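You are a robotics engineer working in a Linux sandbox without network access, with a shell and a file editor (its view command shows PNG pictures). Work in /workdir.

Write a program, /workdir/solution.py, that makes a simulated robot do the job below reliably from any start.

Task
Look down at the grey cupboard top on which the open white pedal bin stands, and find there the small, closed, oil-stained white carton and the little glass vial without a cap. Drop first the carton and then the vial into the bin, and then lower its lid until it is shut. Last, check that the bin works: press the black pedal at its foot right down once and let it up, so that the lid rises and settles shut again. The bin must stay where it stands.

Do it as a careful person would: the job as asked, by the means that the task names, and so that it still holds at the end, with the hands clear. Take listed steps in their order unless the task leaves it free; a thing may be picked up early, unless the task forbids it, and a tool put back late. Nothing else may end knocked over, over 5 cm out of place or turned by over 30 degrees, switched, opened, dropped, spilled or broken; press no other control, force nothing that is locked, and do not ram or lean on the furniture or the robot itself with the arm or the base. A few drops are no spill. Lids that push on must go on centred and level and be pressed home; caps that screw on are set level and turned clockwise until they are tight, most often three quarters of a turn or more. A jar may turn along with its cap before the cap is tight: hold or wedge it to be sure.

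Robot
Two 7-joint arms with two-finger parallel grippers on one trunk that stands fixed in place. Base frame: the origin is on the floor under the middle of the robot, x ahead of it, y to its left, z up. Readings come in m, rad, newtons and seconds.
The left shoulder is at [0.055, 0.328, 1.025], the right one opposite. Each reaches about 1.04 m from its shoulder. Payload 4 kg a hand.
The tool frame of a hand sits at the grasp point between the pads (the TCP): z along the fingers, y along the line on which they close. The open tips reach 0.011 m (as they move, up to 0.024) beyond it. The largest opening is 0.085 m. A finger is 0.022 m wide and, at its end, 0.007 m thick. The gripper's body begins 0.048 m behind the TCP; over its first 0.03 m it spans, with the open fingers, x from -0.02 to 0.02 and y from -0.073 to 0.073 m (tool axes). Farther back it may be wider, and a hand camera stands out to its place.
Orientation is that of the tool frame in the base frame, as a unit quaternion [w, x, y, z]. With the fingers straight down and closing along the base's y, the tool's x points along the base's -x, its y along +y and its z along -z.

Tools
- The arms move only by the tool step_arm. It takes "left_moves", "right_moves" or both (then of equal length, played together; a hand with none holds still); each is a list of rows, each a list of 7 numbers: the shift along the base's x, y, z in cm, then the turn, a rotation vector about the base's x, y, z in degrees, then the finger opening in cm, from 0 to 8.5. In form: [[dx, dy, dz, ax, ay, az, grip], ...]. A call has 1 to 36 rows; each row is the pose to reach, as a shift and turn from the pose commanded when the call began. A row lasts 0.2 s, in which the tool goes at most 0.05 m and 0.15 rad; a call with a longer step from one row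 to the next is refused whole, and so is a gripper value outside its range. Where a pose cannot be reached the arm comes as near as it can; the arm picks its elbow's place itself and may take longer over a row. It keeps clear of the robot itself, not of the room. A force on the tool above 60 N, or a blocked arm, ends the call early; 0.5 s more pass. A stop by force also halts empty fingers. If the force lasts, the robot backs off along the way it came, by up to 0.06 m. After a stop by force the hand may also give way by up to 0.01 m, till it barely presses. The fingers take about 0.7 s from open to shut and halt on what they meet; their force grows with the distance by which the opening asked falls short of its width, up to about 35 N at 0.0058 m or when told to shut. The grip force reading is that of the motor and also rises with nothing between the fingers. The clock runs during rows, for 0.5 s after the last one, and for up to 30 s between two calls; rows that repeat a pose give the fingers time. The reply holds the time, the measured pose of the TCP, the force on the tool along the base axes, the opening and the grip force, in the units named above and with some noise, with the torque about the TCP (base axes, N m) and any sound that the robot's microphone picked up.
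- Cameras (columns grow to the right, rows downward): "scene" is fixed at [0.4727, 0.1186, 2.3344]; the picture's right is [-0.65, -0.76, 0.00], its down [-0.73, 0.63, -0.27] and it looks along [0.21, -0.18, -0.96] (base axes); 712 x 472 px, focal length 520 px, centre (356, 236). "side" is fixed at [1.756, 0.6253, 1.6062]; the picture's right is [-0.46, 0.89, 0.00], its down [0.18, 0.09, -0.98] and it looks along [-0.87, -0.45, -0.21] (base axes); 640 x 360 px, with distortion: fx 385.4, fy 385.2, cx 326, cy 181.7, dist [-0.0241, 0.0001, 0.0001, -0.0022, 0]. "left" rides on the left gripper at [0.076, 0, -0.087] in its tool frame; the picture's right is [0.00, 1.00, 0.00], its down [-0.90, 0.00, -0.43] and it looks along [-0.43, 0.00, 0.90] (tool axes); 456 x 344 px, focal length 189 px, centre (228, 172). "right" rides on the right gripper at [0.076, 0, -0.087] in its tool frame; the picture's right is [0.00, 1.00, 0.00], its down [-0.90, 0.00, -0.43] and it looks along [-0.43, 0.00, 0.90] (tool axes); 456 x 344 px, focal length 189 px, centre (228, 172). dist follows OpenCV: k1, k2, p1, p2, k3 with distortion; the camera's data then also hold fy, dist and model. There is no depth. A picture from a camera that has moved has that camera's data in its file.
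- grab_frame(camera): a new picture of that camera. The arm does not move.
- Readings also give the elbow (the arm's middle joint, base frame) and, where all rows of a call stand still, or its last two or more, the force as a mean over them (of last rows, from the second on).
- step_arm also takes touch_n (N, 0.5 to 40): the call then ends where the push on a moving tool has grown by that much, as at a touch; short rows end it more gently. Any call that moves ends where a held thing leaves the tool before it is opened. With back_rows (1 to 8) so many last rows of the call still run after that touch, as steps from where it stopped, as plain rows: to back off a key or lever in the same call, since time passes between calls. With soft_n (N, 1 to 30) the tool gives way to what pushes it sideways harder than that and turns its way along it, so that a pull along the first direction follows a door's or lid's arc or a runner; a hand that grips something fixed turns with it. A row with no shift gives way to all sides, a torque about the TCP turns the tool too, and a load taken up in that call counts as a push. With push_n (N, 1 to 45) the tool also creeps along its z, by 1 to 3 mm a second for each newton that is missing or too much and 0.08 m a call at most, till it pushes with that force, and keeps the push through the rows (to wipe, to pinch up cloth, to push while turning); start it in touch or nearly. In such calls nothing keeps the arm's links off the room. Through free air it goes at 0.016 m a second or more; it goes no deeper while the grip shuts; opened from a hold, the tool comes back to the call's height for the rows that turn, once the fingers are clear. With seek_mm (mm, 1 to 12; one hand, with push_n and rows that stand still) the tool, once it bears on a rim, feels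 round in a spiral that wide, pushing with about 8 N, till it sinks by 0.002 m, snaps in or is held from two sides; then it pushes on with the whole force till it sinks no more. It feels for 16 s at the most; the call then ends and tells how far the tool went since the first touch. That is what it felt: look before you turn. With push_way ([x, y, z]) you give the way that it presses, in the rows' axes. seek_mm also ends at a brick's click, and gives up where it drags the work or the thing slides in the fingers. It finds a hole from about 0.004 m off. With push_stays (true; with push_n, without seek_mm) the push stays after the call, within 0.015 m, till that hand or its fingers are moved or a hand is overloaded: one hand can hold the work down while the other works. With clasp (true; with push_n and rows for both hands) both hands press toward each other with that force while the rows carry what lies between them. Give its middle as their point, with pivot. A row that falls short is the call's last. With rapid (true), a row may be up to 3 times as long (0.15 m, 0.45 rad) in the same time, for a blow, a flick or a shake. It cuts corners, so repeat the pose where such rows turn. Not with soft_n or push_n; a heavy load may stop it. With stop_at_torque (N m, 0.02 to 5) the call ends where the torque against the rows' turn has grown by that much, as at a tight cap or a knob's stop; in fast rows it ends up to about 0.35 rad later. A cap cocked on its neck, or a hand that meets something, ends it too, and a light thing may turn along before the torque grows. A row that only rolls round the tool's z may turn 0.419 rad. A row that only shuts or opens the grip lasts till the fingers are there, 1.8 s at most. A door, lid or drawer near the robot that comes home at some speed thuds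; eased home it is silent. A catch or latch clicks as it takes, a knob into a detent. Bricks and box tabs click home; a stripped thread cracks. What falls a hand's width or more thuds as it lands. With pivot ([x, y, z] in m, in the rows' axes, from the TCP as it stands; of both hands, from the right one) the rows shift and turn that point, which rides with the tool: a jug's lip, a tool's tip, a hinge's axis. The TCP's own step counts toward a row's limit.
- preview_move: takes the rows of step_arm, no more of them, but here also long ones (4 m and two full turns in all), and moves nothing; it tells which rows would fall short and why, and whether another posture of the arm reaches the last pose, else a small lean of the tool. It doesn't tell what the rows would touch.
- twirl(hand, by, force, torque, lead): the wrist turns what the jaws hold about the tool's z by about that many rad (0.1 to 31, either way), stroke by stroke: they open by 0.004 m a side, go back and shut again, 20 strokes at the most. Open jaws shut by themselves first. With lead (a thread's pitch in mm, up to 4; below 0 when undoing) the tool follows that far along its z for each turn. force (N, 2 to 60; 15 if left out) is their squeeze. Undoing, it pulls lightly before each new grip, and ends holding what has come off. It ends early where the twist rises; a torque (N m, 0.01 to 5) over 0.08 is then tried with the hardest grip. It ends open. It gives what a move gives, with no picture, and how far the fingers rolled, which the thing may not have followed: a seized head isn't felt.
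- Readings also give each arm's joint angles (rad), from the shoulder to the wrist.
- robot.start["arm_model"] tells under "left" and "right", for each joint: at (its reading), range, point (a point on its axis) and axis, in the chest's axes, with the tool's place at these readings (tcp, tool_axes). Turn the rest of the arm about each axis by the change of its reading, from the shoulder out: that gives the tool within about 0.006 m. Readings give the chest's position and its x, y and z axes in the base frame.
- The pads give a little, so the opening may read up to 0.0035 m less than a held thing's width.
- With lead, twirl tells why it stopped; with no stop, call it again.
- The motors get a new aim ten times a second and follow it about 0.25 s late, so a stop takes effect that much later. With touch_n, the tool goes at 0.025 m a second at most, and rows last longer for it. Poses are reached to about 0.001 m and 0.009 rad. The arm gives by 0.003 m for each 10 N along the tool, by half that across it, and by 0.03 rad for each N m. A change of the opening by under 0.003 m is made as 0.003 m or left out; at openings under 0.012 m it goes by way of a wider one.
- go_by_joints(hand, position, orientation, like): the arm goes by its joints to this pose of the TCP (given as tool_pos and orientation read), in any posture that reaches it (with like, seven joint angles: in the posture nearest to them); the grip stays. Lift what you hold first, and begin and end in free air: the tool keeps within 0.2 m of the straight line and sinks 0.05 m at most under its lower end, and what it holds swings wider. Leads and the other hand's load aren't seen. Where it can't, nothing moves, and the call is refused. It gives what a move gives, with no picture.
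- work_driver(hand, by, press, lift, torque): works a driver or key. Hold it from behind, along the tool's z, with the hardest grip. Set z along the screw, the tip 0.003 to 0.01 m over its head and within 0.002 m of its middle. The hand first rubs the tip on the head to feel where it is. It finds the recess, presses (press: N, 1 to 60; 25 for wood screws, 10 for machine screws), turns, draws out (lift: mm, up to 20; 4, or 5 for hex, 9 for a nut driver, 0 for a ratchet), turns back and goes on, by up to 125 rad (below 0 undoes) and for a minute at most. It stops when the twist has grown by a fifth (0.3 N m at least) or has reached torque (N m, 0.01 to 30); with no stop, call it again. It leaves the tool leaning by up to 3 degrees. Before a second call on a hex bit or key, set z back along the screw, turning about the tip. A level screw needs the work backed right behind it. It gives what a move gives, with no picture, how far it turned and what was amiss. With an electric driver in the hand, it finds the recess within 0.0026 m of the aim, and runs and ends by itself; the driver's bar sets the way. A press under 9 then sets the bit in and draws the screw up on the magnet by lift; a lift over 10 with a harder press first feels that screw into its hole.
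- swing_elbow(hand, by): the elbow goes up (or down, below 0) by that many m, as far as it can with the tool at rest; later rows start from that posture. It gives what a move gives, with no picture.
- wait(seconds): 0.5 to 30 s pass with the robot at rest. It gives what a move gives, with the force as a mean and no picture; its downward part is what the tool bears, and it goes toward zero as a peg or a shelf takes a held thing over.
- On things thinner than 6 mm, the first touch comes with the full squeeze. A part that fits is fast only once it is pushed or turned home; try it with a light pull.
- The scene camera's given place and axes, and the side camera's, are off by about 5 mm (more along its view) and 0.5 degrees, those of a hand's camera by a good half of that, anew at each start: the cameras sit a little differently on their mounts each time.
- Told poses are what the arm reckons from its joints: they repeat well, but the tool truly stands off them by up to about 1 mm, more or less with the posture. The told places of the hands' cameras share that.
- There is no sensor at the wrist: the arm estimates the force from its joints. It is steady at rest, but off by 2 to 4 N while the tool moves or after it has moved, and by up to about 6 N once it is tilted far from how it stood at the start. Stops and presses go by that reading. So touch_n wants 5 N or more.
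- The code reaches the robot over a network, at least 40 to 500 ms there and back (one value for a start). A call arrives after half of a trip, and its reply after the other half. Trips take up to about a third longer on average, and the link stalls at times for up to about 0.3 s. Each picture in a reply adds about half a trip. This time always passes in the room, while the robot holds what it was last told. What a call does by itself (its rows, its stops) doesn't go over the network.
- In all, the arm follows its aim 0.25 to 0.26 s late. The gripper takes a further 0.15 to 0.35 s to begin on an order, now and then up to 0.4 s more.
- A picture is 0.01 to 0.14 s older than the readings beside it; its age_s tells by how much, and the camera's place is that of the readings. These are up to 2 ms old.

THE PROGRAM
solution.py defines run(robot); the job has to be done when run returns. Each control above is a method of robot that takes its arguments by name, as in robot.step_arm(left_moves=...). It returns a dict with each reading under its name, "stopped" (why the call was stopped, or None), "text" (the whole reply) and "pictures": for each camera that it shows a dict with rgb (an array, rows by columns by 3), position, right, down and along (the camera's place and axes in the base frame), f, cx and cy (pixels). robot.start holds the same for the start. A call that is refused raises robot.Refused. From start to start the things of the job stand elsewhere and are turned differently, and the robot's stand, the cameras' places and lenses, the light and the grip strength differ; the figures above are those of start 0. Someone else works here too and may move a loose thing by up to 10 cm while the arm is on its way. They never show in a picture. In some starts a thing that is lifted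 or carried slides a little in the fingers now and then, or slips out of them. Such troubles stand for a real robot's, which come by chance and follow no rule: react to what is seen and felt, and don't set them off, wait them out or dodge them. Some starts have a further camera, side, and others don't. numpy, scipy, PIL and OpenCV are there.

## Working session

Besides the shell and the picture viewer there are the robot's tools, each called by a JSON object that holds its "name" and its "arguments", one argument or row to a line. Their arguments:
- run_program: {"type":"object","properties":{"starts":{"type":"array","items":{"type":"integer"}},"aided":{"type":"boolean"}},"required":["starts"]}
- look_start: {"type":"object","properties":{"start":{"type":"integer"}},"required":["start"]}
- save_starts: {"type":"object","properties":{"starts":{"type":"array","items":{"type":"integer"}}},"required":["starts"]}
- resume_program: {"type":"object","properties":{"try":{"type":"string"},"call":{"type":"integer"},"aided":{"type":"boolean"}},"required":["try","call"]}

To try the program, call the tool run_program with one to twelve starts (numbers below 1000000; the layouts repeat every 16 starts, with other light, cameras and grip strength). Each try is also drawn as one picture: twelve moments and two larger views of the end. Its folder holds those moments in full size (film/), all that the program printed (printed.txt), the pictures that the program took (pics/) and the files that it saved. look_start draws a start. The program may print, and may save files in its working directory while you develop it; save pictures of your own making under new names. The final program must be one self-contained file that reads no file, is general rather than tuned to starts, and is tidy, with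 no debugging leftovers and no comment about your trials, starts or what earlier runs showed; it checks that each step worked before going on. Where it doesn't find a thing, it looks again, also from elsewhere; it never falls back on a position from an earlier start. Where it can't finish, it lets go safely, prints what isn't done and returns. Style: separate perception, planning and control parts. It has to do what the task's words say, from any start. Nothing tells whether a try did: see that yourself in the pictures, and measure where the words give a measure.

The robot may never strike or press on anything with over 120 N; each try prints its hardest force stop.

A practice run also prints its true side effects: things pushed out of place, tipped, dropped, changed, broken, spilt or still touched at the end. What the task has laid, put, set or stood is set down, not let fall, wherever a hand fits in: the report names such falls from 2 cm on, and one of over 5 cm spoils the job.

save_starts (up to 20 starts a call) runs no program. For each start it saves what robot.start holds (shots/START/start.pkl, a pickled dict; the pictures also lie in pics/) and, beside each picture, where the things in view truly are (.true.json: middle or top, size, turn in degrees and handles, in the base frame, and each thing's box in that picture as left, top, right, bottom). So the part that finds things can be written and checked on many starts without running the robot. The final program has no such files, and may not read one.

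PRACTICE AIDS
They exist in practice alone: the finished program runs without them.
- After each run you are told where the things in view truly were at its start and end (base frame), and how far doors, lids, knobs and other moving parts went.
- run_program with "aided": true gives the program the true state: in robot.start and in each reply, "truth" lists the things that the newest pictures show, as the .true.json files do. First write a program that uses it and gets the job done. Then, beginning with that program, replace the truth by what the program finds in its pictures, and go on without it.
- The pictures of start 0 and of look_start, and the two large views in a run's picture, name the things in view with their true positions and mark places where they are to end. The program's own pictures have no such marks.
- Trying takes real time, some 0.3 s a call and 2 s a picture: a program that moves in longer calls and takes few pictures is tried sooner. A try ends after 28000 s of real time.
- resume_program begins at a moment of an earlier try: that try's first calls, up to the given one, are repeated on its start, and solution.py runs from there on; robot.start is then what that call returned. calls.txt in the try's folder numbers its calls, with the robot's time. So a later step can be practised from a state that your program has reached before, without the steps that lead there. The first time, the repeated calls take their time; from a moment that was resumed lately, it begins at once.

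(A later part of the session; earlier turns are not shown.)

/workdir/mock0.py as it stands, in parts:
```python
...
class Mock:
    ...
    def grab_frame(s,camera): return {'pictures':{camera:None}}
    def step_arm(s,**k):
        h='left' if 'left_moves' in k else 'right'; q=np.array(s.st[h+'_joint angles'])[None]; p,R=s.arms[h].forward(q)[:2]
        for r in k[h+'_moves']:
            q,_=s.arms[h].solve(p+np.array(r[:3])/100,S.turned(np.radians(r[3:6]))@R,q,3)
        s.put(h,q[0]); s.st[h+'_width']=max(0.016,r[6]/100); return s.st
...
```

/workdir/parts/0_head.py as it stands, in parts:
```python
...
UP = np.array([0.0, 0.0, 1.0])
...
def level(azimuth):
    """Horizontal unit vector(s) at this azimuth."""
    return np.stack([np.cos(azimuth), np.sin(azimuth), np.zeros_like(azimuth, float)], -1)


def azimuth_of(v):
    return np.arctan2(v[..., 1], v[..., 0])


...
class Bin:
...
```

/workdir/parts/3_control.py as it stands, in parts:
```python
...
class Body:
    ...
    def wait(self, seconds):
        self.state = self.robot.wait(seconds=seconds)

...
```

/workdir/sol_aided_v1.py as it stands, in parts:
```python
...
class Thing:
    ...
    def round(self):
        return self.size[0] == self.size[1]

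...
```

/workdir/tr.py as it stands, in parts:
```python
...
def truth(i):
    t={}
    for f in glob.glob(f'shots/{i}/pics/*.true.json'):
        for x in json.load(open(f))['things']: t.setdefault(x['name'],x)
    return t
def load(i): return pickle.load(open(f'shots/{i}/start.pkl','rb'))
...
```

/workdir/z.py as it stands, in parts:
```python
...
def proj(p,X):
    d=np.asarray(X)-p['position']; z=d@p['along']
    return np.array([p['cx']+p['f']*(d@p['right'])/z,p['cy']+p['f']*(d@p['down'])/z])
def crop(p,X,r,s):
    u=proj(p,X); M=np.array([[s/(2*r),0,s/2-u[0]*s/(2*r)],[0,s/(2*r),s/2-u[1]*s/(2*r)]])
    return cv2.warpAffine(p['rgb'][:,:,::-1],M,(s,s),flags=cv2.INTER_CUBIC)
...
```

View /workdir/v/sheet.png

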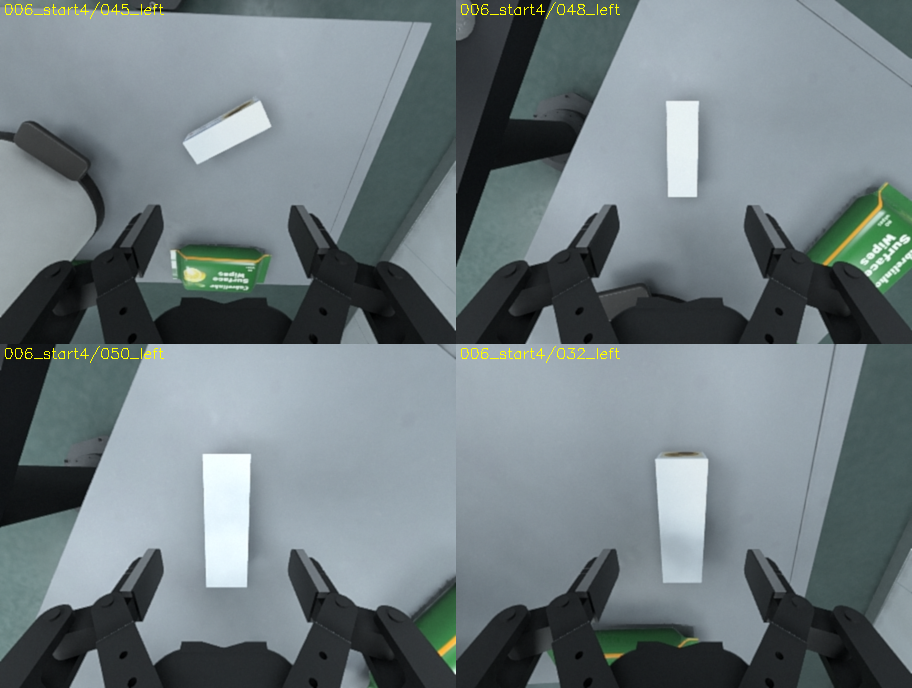

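```bash
cd /workdir && cat > solution.py <<'EOF'
def run(robot):
    for g in (4.2, 3.9, 3.6, 3.3, 3.0, 0):
        r = robot.step_arm(left_moves=[[0,0,0,0,0,0,g]]*4)
        p = robot.grab_frame(camera='left')
        t = [x for x in p['truth'] if 'carton' in x['name']][0]
        print(g, r['left_width'], r['left_grasp_force'], r.get('heard'), r['left_contact_force'], t['centre'], t['yaw'], t['tilt'], t['size'])
        r = robot.wait(seconds=1)
        print('   ', r['left_width'], r['left_grasp_force'], r.get('heard'))
EOF
```

```text
(no output)
```

{"name": "resume_program", "arguments": {
  "try": "006_start4",
  "call": 40,
  "aided": true
}}

```text
start 4: the program ran to its end; ended at 142 s after 18 calls; force stops 0; side effects: stained carton broken; stained carton is still touched; picture: runs/011_start4/film.png
truly, at the start (base frame, m): oil-stained carton middle [0.626, 0.443, 0.88], turned 84.0 degrees; bin top [0.68, -0.014, 0.884], turned -135.0 degrees; capless vial middle [0.643, -0.25, 0.877], turned 169.0 degrees; pedal bin lid middle [0.785, -0.119, 1.334], turned to 94.0 degrees (shut 0.0, open 94.0); pedal middle [0.574, 0.092, 0.899], turned to -0.0 degrees (shut 0.0, open 6.0); carton lid middle [0.626, 0.443, 0.902], turned to -0.0 degrees (shut 0.0, open 165.0)
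truly, at the end (base frame, m): oil-stained carton middle [0.538, 0.342, 0.882], turned 30.0 degrees; bin top [0.68, -0.014, 0.884], turned -135.0 degrees; capless vial middle [0.643, -0.25, 0.877], turned 169.0 degrees; pedal bin lid middle [0.785, -0.119, 1.334], turned to 94.0 degrees (shut 0.0, open 94.0); pedal middle [0.574, 0.092, 0.899], turned to -0.0 degrees (shut 0.0, open 6.0); pack of surface wipes middle [0.85, 0.336, 0.886], turned -93.0 degrees; pedal bin middle [0.68, -0.014, 1.032], turned -135.0 degrees; spray bottle trigger middle [0.42, -0.828, 1.045], turned to -0.0 degrees (shut 0.0, open 20.0); roll of bin bags middle [0.869, 0.056, 0.886], turned -86.0 degrees
truly, parts that move: pedal bin lid turns from 0 (shut) to 94 (open) degrees: 94 at the start, 94 to 94 on the way, 94 at the end; pedal turns from 0 (shut) to 6 (open) degrees: -0 at the start, -0 to -0 on the way, -0 at the end; carton lid turns from 0 (shut) to 165 (open) degrees: -0 at the start, -0 to -0 on the way, -0 at the end; spray bottle trigger turns from 0 (shut) to 20 (open) degrees: -0 at the start, -0 to -0 on the way, -0 at the end
4.2 0.0419 0.0 None [-1.6, -0.2, 1.3] [0.538, 0.342, 0.882] 30.0 180 [0.038, 0.118, 0.041]
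    0.0419 0.1 None
3.9 0.0387 0.0 None [-1.9, -0.3, 1.2] [0.538, 0.342, 0.882] 30.0 180 [0.038, 0.118, 0.041]
    0.0387 0.0 None
3.6 0.0371 2.2 None [-1.7, 0.0, 1.2] [0.538, 0.342, 0.882] 30.0 180 [0.038, 0.118, 0.041]
    0.0371 2.9 None
3.3 0.0368 13.2 None [-1.6, 0.1, 1.5] [0.538, 0.342, 0.882] 30.0 180 [0.038, 0.118, 0.041]
    0.0368 13.4 None
3.0 0.0339 13.7 None [-1.5, -0.2, 1.2] [0.538, 0.342, 0.882] 30.0 180 [0.038, 0.118, 0.041]
    0.0339 13.2 None
0 0.0323 22.0 crack [-1.8, -0.1, 1.8] [0.538, 0.342, 0.882] 30.0 180 [0.038, 0.118, 0.041]
    0.0323 22.3 None
```

```bash
cd /workdir && cp sol_aided_v1.py solution.py && cat tr.py z.py sheet.py && python3 - <<'EOF'
import pickle,cv2,numpy as np
from tr import load,truth
ims=[]
for i in range(16):
    s=load(i); im=s['pictures']['scene']['rgb']; print(i,im.shape,list(s['pictures'].keys()), round(s['pictures']['scene']['f']), np.round(s['pictures']['scene']['position'],2), s['pictures']['left']['rgb'].shape, round(s['pictures']['left']['f']))
    ims.append(cv2.resize(im,(480,320),interpolation=cv2.INTER_AREA))
sheet=np.vstack([np.hstack(ims[r*4:r*4+4]) for r in range(4)])
cv2.imwrite('v/scenes.png',sheet[...,::-1])
print({k:v for k,v in s['pictures']['scene'].items() if k!='rgb'})
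print(truth(0))
EOF
```

```text
import json,pickle,sys,glob,os
def truth(i):
    t={}
    for f in glob.glob(f'shots/{i}/pics/*.true.json'):
        for x in json.load(open(f))['things']: t.setdefault(x['name'],x)
    return t
def load(i): return pickle.load(open(f'shots/{i}/start.pkl','rb'))
if __name__=='__main__':
  for i in sorted(int(x) for x in os.listdir('shots')):
    t=truth(i)
    s=load(i)
    c,v,b,l,p=[t.get(k) for k in ['oil-stained carton','capless vial','bin','pedal bin lid','pedal']]
    print(i,'C',c['centre'],c['size'],c['yaw'],'V',v['centre'],v['size'],'B',b and (b['top'],b['size'],b['yaw']))
    print('    L',l['centre'],l['handles'],l['pivot'],l['axis'],l['now'],'P',p and (p['centre'],p['handles'],p['pivot'],p['shut_open']), [k for k in t if k not in ['oil-stained carton','capless vial','bin','pedal bin lid','pedal','carton lid']])
    print('    ',list(s['pictures']),s['pictures']['scene']['position'],s['pictures']['scene']['f'],s['pictures']['left']['f'],s['pictures']['left']['rgb'].shape,s['left_tool_pos'],s['chest position'],[k for k in s['pictures'] if 'dist' in s['pictures'][k]])
from tr import *
import numpy as np, cv2
def proj(p,X):
    d=np.asarray(X)-p['position']; z=d@p['along']
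    return np.array([p['cx']+p['f']*(d@p['right'])/z,p['cy']+p['f']*(d@p['down'])/z])
def crop(p,X,r,s):
    u=proj(p,X); M=np.array([[s/(2*r),0,s/2-u[0]*s/(2*r)],[0,s/(2*r),s/2-u[1]*s/(2*r)]])
    return cv2.warpAffine(p['rgb'][:,:,::-1],M,(s,s),flags=cv2.INTER_CUBIC)
if __name__=='__main__':
    r1=[];r2=[]
    for i in [0,1,2,3,4,6,9,15]:
        s=load(i);t=truth(i)
        r1.append(crop(s['pictures']['scene'],t['capless vial']['centre'],20,180)); r2.append(crop(s['pictures']['right'],t['capless vial']['centre'],20,180))
    r3=[]
    for i in [1,3,9,13]:
        s=load(i);t=truth(i)
        c=(np.array(t['pedal']['centre'])+t['pedal bin lid']['centre'])/2+[0,0,.05]
        r3.append(crop(s['pictures']['scene'],c,125,360))
    cv2.imwrite('v/z.png',np.vstack([np.hstack(r1),np.hstack(r2),np.hstack(r3)]))
import sys,glob,cv2,numpy as np,os
def sheet(files,out,cols=3,w=456,h=344):
    ims=[]
    for f in files:
        im=cv2.resize(cv2.imread(f),(w,h),interpolation=cv2.INTER_AREA); cv2.putText(im,'/'.join(f.split('/')[-3::2])[:-4],(3,14),0,0.5,(0,255,255),1); ims.append(im)
    while len(ims)%cols: ims.append(np.zeros_like(ims[0]))
    cv2.imwrite(out,np.vstack([np.hstack(ims[i:i+cols]) for i in range(0,len(ims),cols)]))
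if __name__=='__main__': sheet(sys.argv[2:],'v/sheet.png',int(sys.argv[1]))
0 (472, 712, 3) ['scene', 'right', 'left', 'side'] 520 [0.47 0.12 2.33] (344, 456, 3) 189
1 (472, 712, 3) ['scene', 'right', 'left', 'side'] 555 [1.39 0.13 2.04] (344, 456, 3) 189
2 (472, 712, 3) ['scene', 'right', 'left', 'side'] 574 [1.57 0.65 2.06] (344, 456, 3) 189
3 (472, 712, 3) ['scene', 'right', 'left', 'side'] 505 [ 0.2  -0.47  2.13] (344, 456, 3) 189
4 (472, 712, 3) ['scene', 'right', 'left', 'side'] 561 [1.56 0.6  2.11] (344, 456, 3) 189
5 (472, 712, 3) ['scene', 'right', 'left', 'side'] 385 [ 0.4  -0.92  1.98] (344, 456, 3) 189
6 (472, 712, 3) ['scene', 'right', 'left', 'side'] 481 [0.53 0.16 2.32] (344, 456, 3) 189
7 (472, 712, 3) ['scene', 'right', 'left', 'side'] 552 [1.48 0.69 2.03] (344, 456, 3) 189
8 (472, 712, 3) ['scene', 'right', 'left', 'side'] 444 [ 0.18 -0.59  2.09] (344, 456, 3) 189
9 (472, 712, 3) ['scene', 'right', 'left', 'side'] 537 [0.3  0.   2.34] (344, 456, 3) 189
10 (472, 712, 3) ['scene', 'right', 'left', 'side'] 464 [0.24 0.01 2.25] (344, 456, 3) 189
11 (472, 712, 3) ['scene', 'right', 'left', 'side'] 524 [0.43 0.3  2.33] (344, 456, 3) 189
12 (472, 712, 3) ['scene', 'right', 'left', 'side'] 411 [ 0.37 -0.72  2.01] (344, 456, 3) 189
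13 (472, 712, 3) ['scene', 'right', 'left', 'side'] 432 [-0.1   0.73  2.11] (344, 456, 3) 189
14 (472, 712, 3) ['scene', 'right', 'left', 'side'] 447 [ 0.49 -0.7   2.12] (344, 456, 3) 189
15 (472, 712, 3) ['scene', 'right', 'left', 'side'] 497 [1.14 0.36 2.09] (344, 456, 3) 189
{'position': array([1.1387, 0.3649, 2.0885]), 'right': array([-0.3753,  0.9269,  0.    ]), 'down': array([ 0.6784,  0.2746, -0.6815]), 'along': array([-0.6317, -0.2557, -0.7318]), 'f': 496.7, 'cx': 356.0, 'cy': 236.0, 'age_s': 0.101}
{'oil-stained carton': {'name': 'oil-stained carton', 'centre': [0.62, 0.297, 0.88], 'size': [0.038, 0.118, 0.041], 'yaw': 140.0, 'tilt': 0, 'foot_top_z': [0.86, 0.901], 'box': [381, 309, 410, 338]}, 'bin': {'name': 'bin', 'top': [0.692, -0.02, 0.884], 'size': [0.176, 0.176], 'yaw': -135.0}, 'capless vial': {'name': 'capless vial', 'centre': [0.65, -0.382, 0.877], 'size': [0.016, 0.016, 0.034], 'yaw': 141.0, 'tilt': 0, 'foot_top_z': [0.86, 0.894], 'box': [229, 279, 233, 288]}, 'pedal bin lid': {'name': 'pedal bin lid', 'centre': [0.797, -0.125, 1.334], 'handles': [[0.795, -0.123, 1.47]], 'moves': 'turns', 'axis': [0.71, 0.71, 0.0], 'pivot': [0.78, -0.108, 1.209], 'now': 94.0, 'shut_open': [0.0, 94.0], 'box': [245, 142, 268, 227]}, 'pedal': {'name': 'pedal', 'centre': [0.586, 0.086, 0.899], 'handles': [[0.584, 0.088, 0.904]], 'moves': 'turns', 'axis': [-0.71, -0.71, 0.0], 'pivot': [0.759, -0.087, 0.896], 'now': -0.0, 'shut_open': [0.0, 6.0], 'box': [337, 291, 352, 306]}, 'carton lid': {'name': 'carton lid', 'centre': [0.62, 0.297, 0.902], 'handles': [[0.632, 0.287, 0.902]], 'moves': 'turns', 'axis': [-0.65, -0.76, 0.0], 'pivot': [0.606, 0.309, 0.902], 'now': -0.0, 'shut_open': [0.0, 165.0], 'box': [381, 306, 410, 327]}}
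```

View /workdir/v/scenes.png

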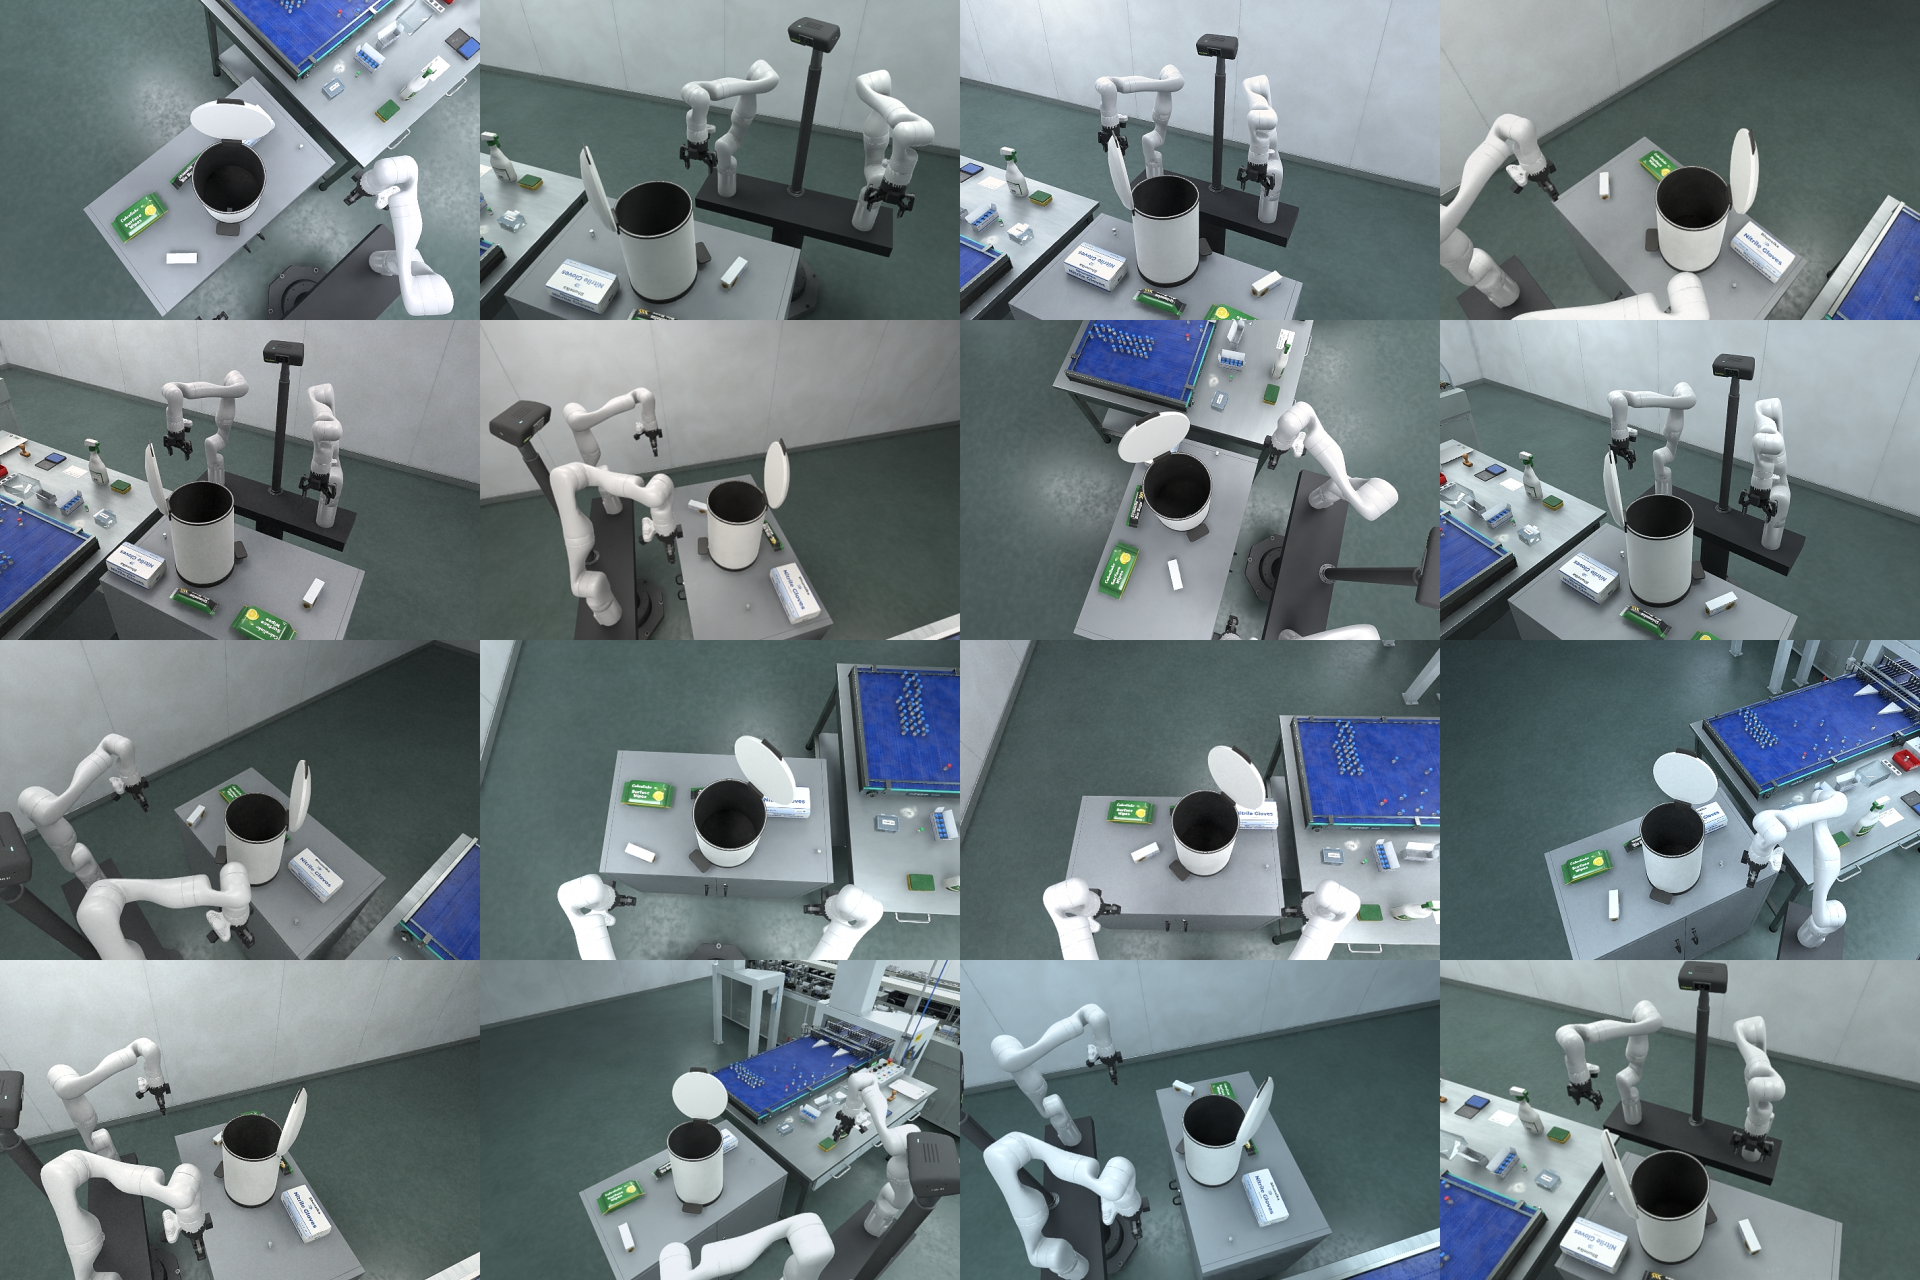

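```bash
cd /workdir && cat > logs.py <<'EOF'
import pickle,glob,cv2,numpy as np,sys
def log(run): return pickle.load(open(f'runs/{run}/log.pkl','rb'))
def tile(ims,cols,out,w=456,h=344):
    ims=[cv2.resize(np.ascontiguousarray(i),(w,h),interpolation=cv2.INTER_AREA) if i.shape[:2]!=(h,w) else i for i in ims]
    while len(ims)%cols: ims.append(np.zeros_like(ims[0]))
    cv2.imwrite(out,np.vstack([np.hstack(ims[i:i+cols]) for i in range(0,len(ims),cols)])[...,::-1])
def label(im,t):
    im=np.ascontiguousarray(im).copy(); cv2.putText(im,t,(3,14),0,0.5,(255,255,0),1); return im
if __name__=='__main__':
    L=log(sys.argv[1])
    tile([label(v[0]['rgb'],f'{t} {c}') for t,c,v,_ in L if c in('left','right')],4,'v/sheet.png')
EOF
python3 logs.py 006_start2
```

```text
(no output)
```

View /workdir/v/sheet.png

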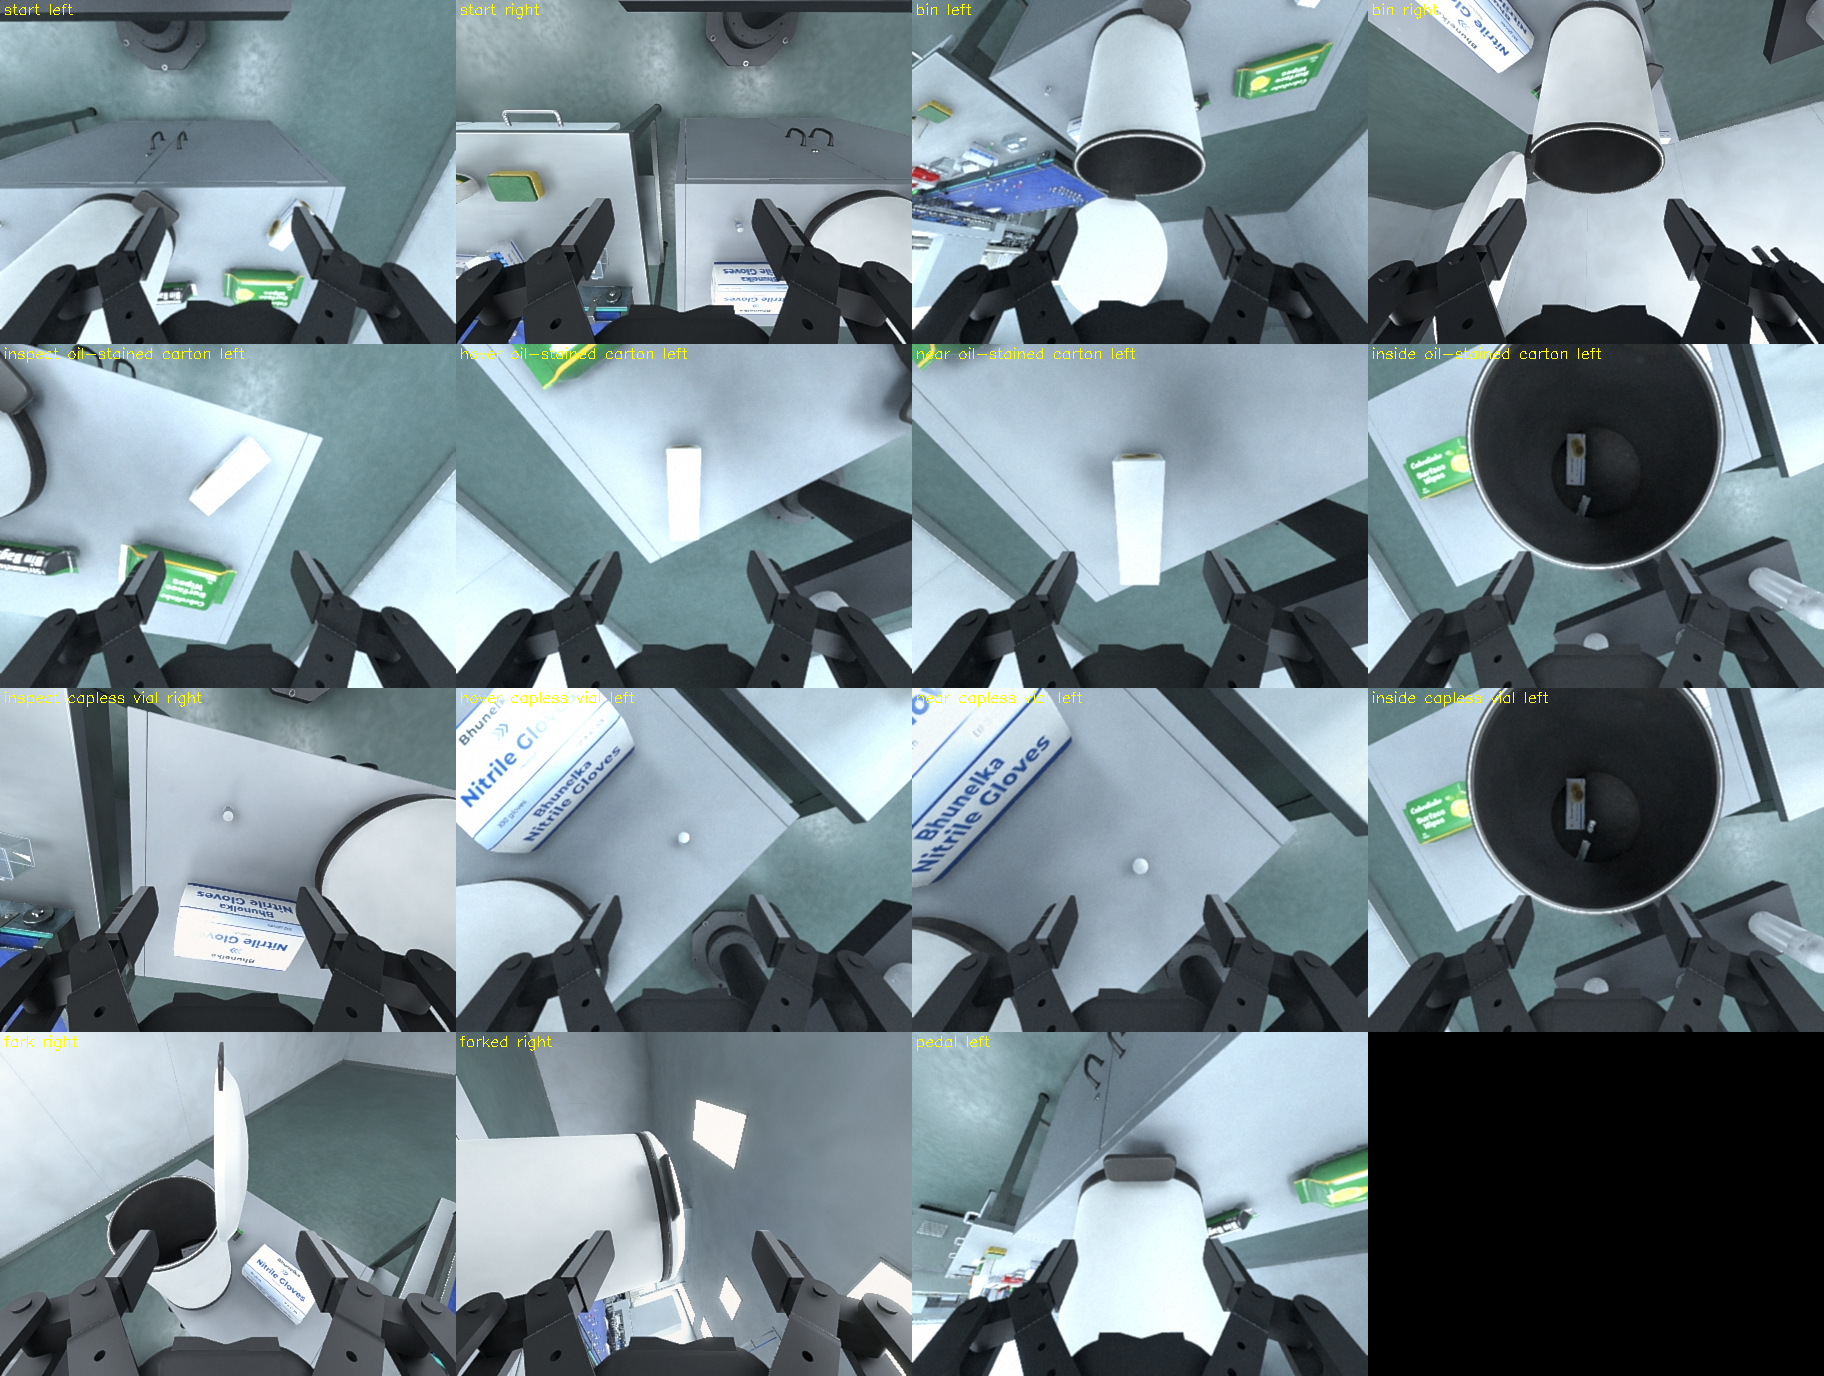

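```bash
cd /workdir && cat > t1.py <<'EOF'
from logs import *
from z import crop,proj
runs=['005_start0','005_start11']+[f'006_start{i}' for i in range(1,7)]
rows=[]
for r in runs:
    L=log(r); ims=[]
    for t,c,v,T in L:
        if (t,c) in [('parked','scene'),('start','right'),('bin','left'),('bin','right')] or t in('inspect capless vial','hover capless vial','near capless vial'):
            X=[x for x in L if x[0]=='near capless vial'][0][3]['capless vial']['centre']
            d=np.dot(np.array(X)-v[0]['position'],v[0]['along'])
            ims.append(crop(v[0],X,0.05*v[0]['f']/abs(d),150))
    rows.append(np.hstack(ims[:7]))
cv2.imwrite('v/z.png',np.vstack(rows))
EOF
python3 t1.py
```

```text
(no output)
```

View /workdir/v/z.png

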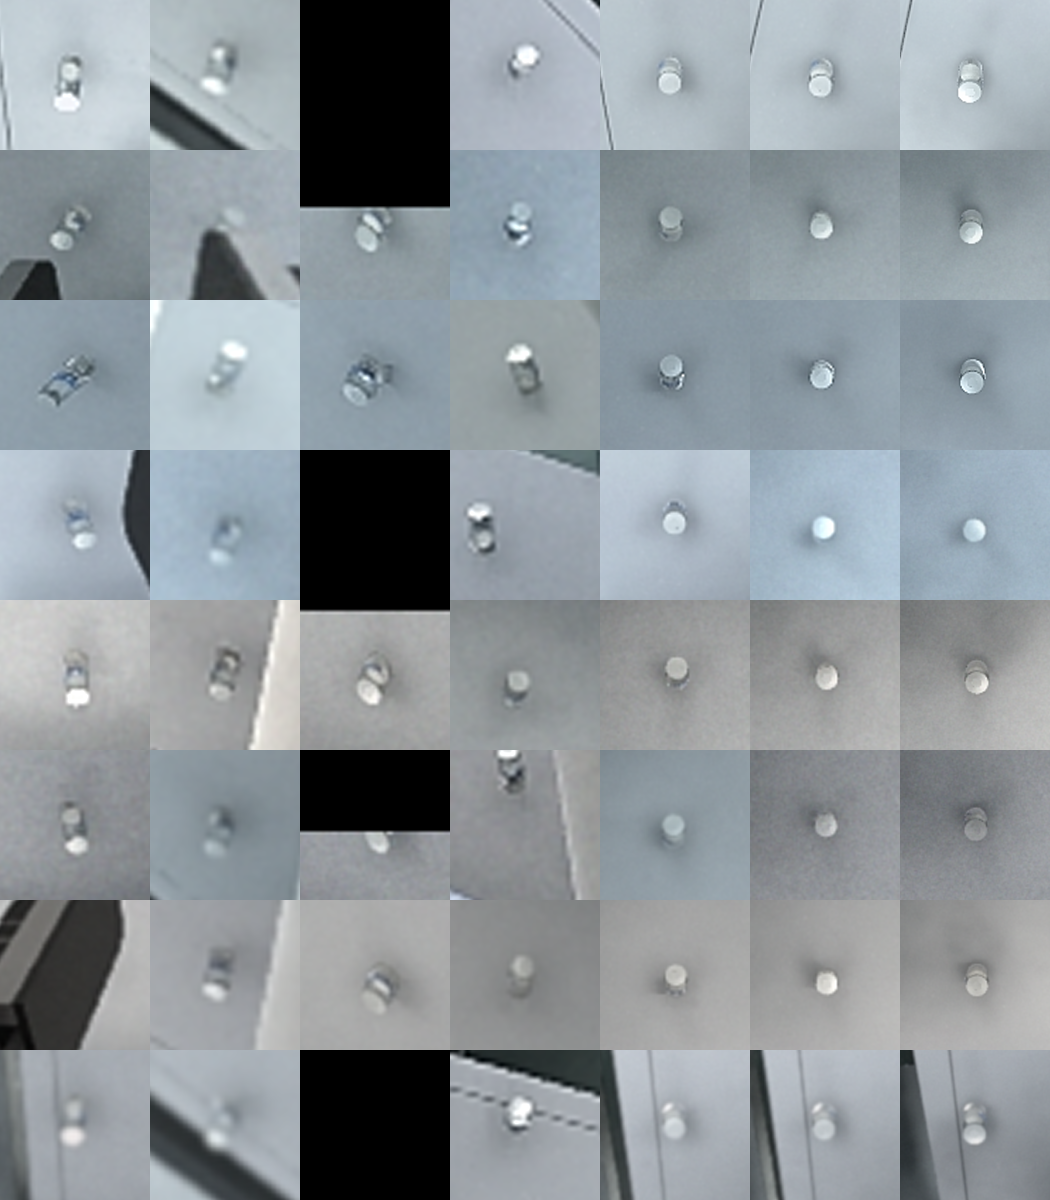

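```bash
cd /workdir && cat > t2.py <<'EOF'
exec(open('parts/0_head.py').read())
from logs import *
from z import proj
runs=['005_start0','005_start11']+[f'006_start{i}' for i in range(1,7)]
def tb(T):
    l=T['pedal bin lid']; a=np.array(l['axis']); h=azimuth_of(a)+np.pi/2
    return Bin(np.array(l['pivot'])+0.1245*level(h)-0.349*UP,h)
def samp(p,X):
    d=X-p['position']; z=d@p['along']
    u=(p['cx']+p['f']*(d@p['right'])/z).astype(np.float32); v=(p['cy']+p['f']*(d@p['down'])/z).astype(np.float32)
    return cv2.remap(p['rgb'],u,v,cv2.INTER_LINEAR)
A=[];B=[];C=[];D=[]
for r in runs:
    L=log(r); b=tb(L[0][3])
    for t,c,v,T in L:
        p=v[0]
        if t=='bin' and c=='left':
            az=azimuth_of(p['position']-b.foot)
            a=az+np.linspace(-1.2,1.2,120)
            for z,out in ((np.arange(0.37,0.31,-0.00025),A),(np.arange(0.05,-0.01,-0.00025),B)):
                out.append(samp(p,b.foot+0.123*level(a)[None]+z[:,None,None]*UP))
        if t=='inside oil-stained carton':
            a=np.linspace(0,2*np.pi,120); rr=np.arange(0.095,0.135,0.00025)
            C.append(samp(p,b.mouth+rr[:,None,None]*level(a)[None]))
        if t=='pedal':
            u=np.arange(0.11,0.19,0.0005); w=np.arange(-0.06,0.06,0.001)
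            D.append(samp(p,b.foot+0.044*UP+u[:,None,None]*b.front+w[None,:,None]*b.across))
im=np.vstack([np.hstack(x) for x in (A,B,C,D)])
im=np.ascontiguousarray(im)
for y0,n,st in((0,240,40),(240,240,40),(480,160,40),(640,160,20)):
    for y in range(y0,y0+n,st): im[y,::6]=(255,0,0)
cv2.imwrite('v/z.png',cv2.resize(im[...,::-1],None,fx=1.5,fy=1.5))
EOF
python3 t2.py
```

```text
(no output)
```

View /workdir/v/z.png

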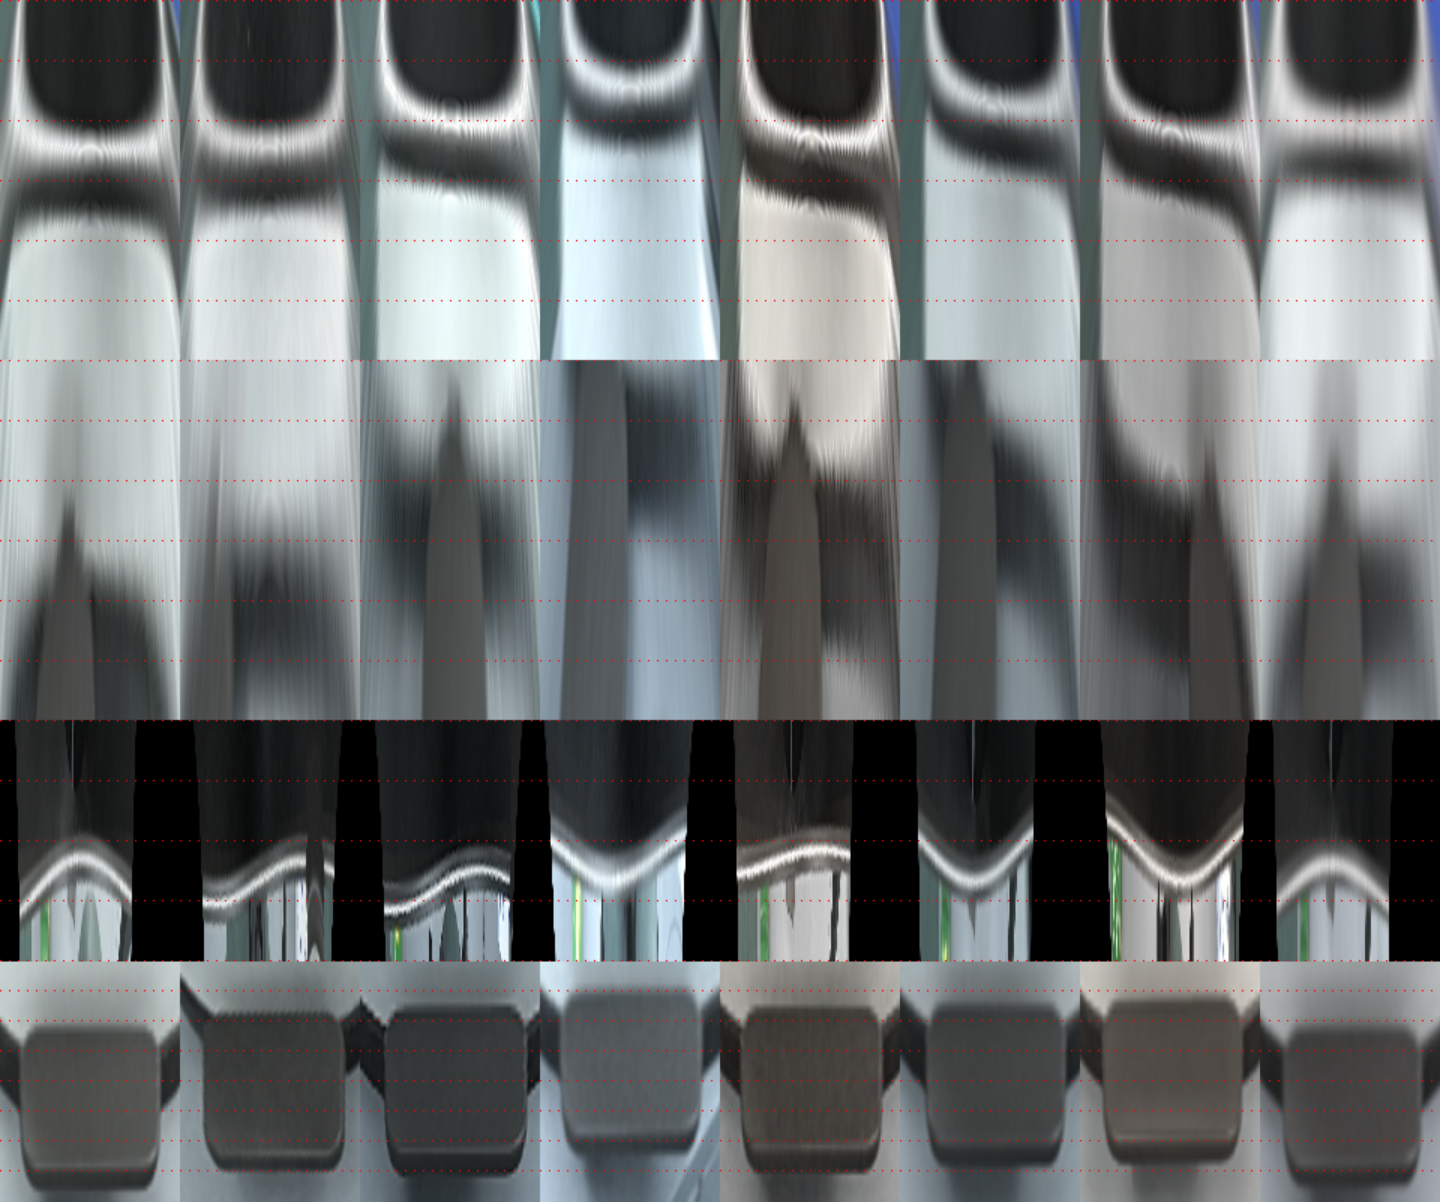

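```bash
cd /workdir && cat > t3.py <<'EOF'
from tr import *
import numpy as np,cv2
from scipy.spatial.transform import Rotation
from z import proj
ims=[]
for i in range(12):
    s=load(i)
    h=('left','right')[i%2]
    p=s['pictures'][h]; w,x,y,z=s[h+'_orientation']; R=Rotation.from_quat([x,y,z,w]).as_matrix(); t=np.array(s[h+'_tool_pos'])
    if i<2: print((p['position']-t)@R, np.array([p['right'],p['down'],p['along']])@R, p['cx'],p['cy'],p['f'])
    im=cv2.resize(np.clip((p['rgb'][185:285,95:175]/255.)**0.6*255,0,255).astype(np.uint8),None,fx=4,fy=4,interpolation=cv2.INTER_CUBIC)
    P=[(0.011,-0.0425,0.011),(0.011,-0.0495,0.011),(-0.011,-0.0425,0.011),(0.011,-0.0425,-0.026),(-0.011,-0.0425,-0.026),(0.011,-0.0495,-0.026)]
    for q in P:
        u=proj(p,t+R@np.array(q)); cv2.circle(im,(int((u[0]-95)*4+2),int((u[1]-185)*4+2)),2,(255,0,0),-1)
    ims.append(im)
cv2.imwrite('v/z.png',np.vstack([np.hstack(ims[:6]),np.hstack(ims[6:])])[...,::-1])
EOF
python3 t3.py
```

```text
[ 0.0759  0.0004 -0.087 ] [[ 1.100e-03  1.000e+00 -1.200e-03]
 [-9.027e-01  5.000e-04 -4.302e-01]
 [-4.302e-01  1.600e-03  9.027e-01]] 228.0 172.0 188.8
[ 0.07632565  0.0006     -0.08725283] [[ 1.01799798e-04  1.00000000e+00  8.99798200e-04]
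 [-9.02064997e-01  5.00000000e-04 -4.31596735e-01]
 [-4.31596735e-01 -8.00000000e-04  9.02064997e-01]] 228.0 172.0 188.8
```

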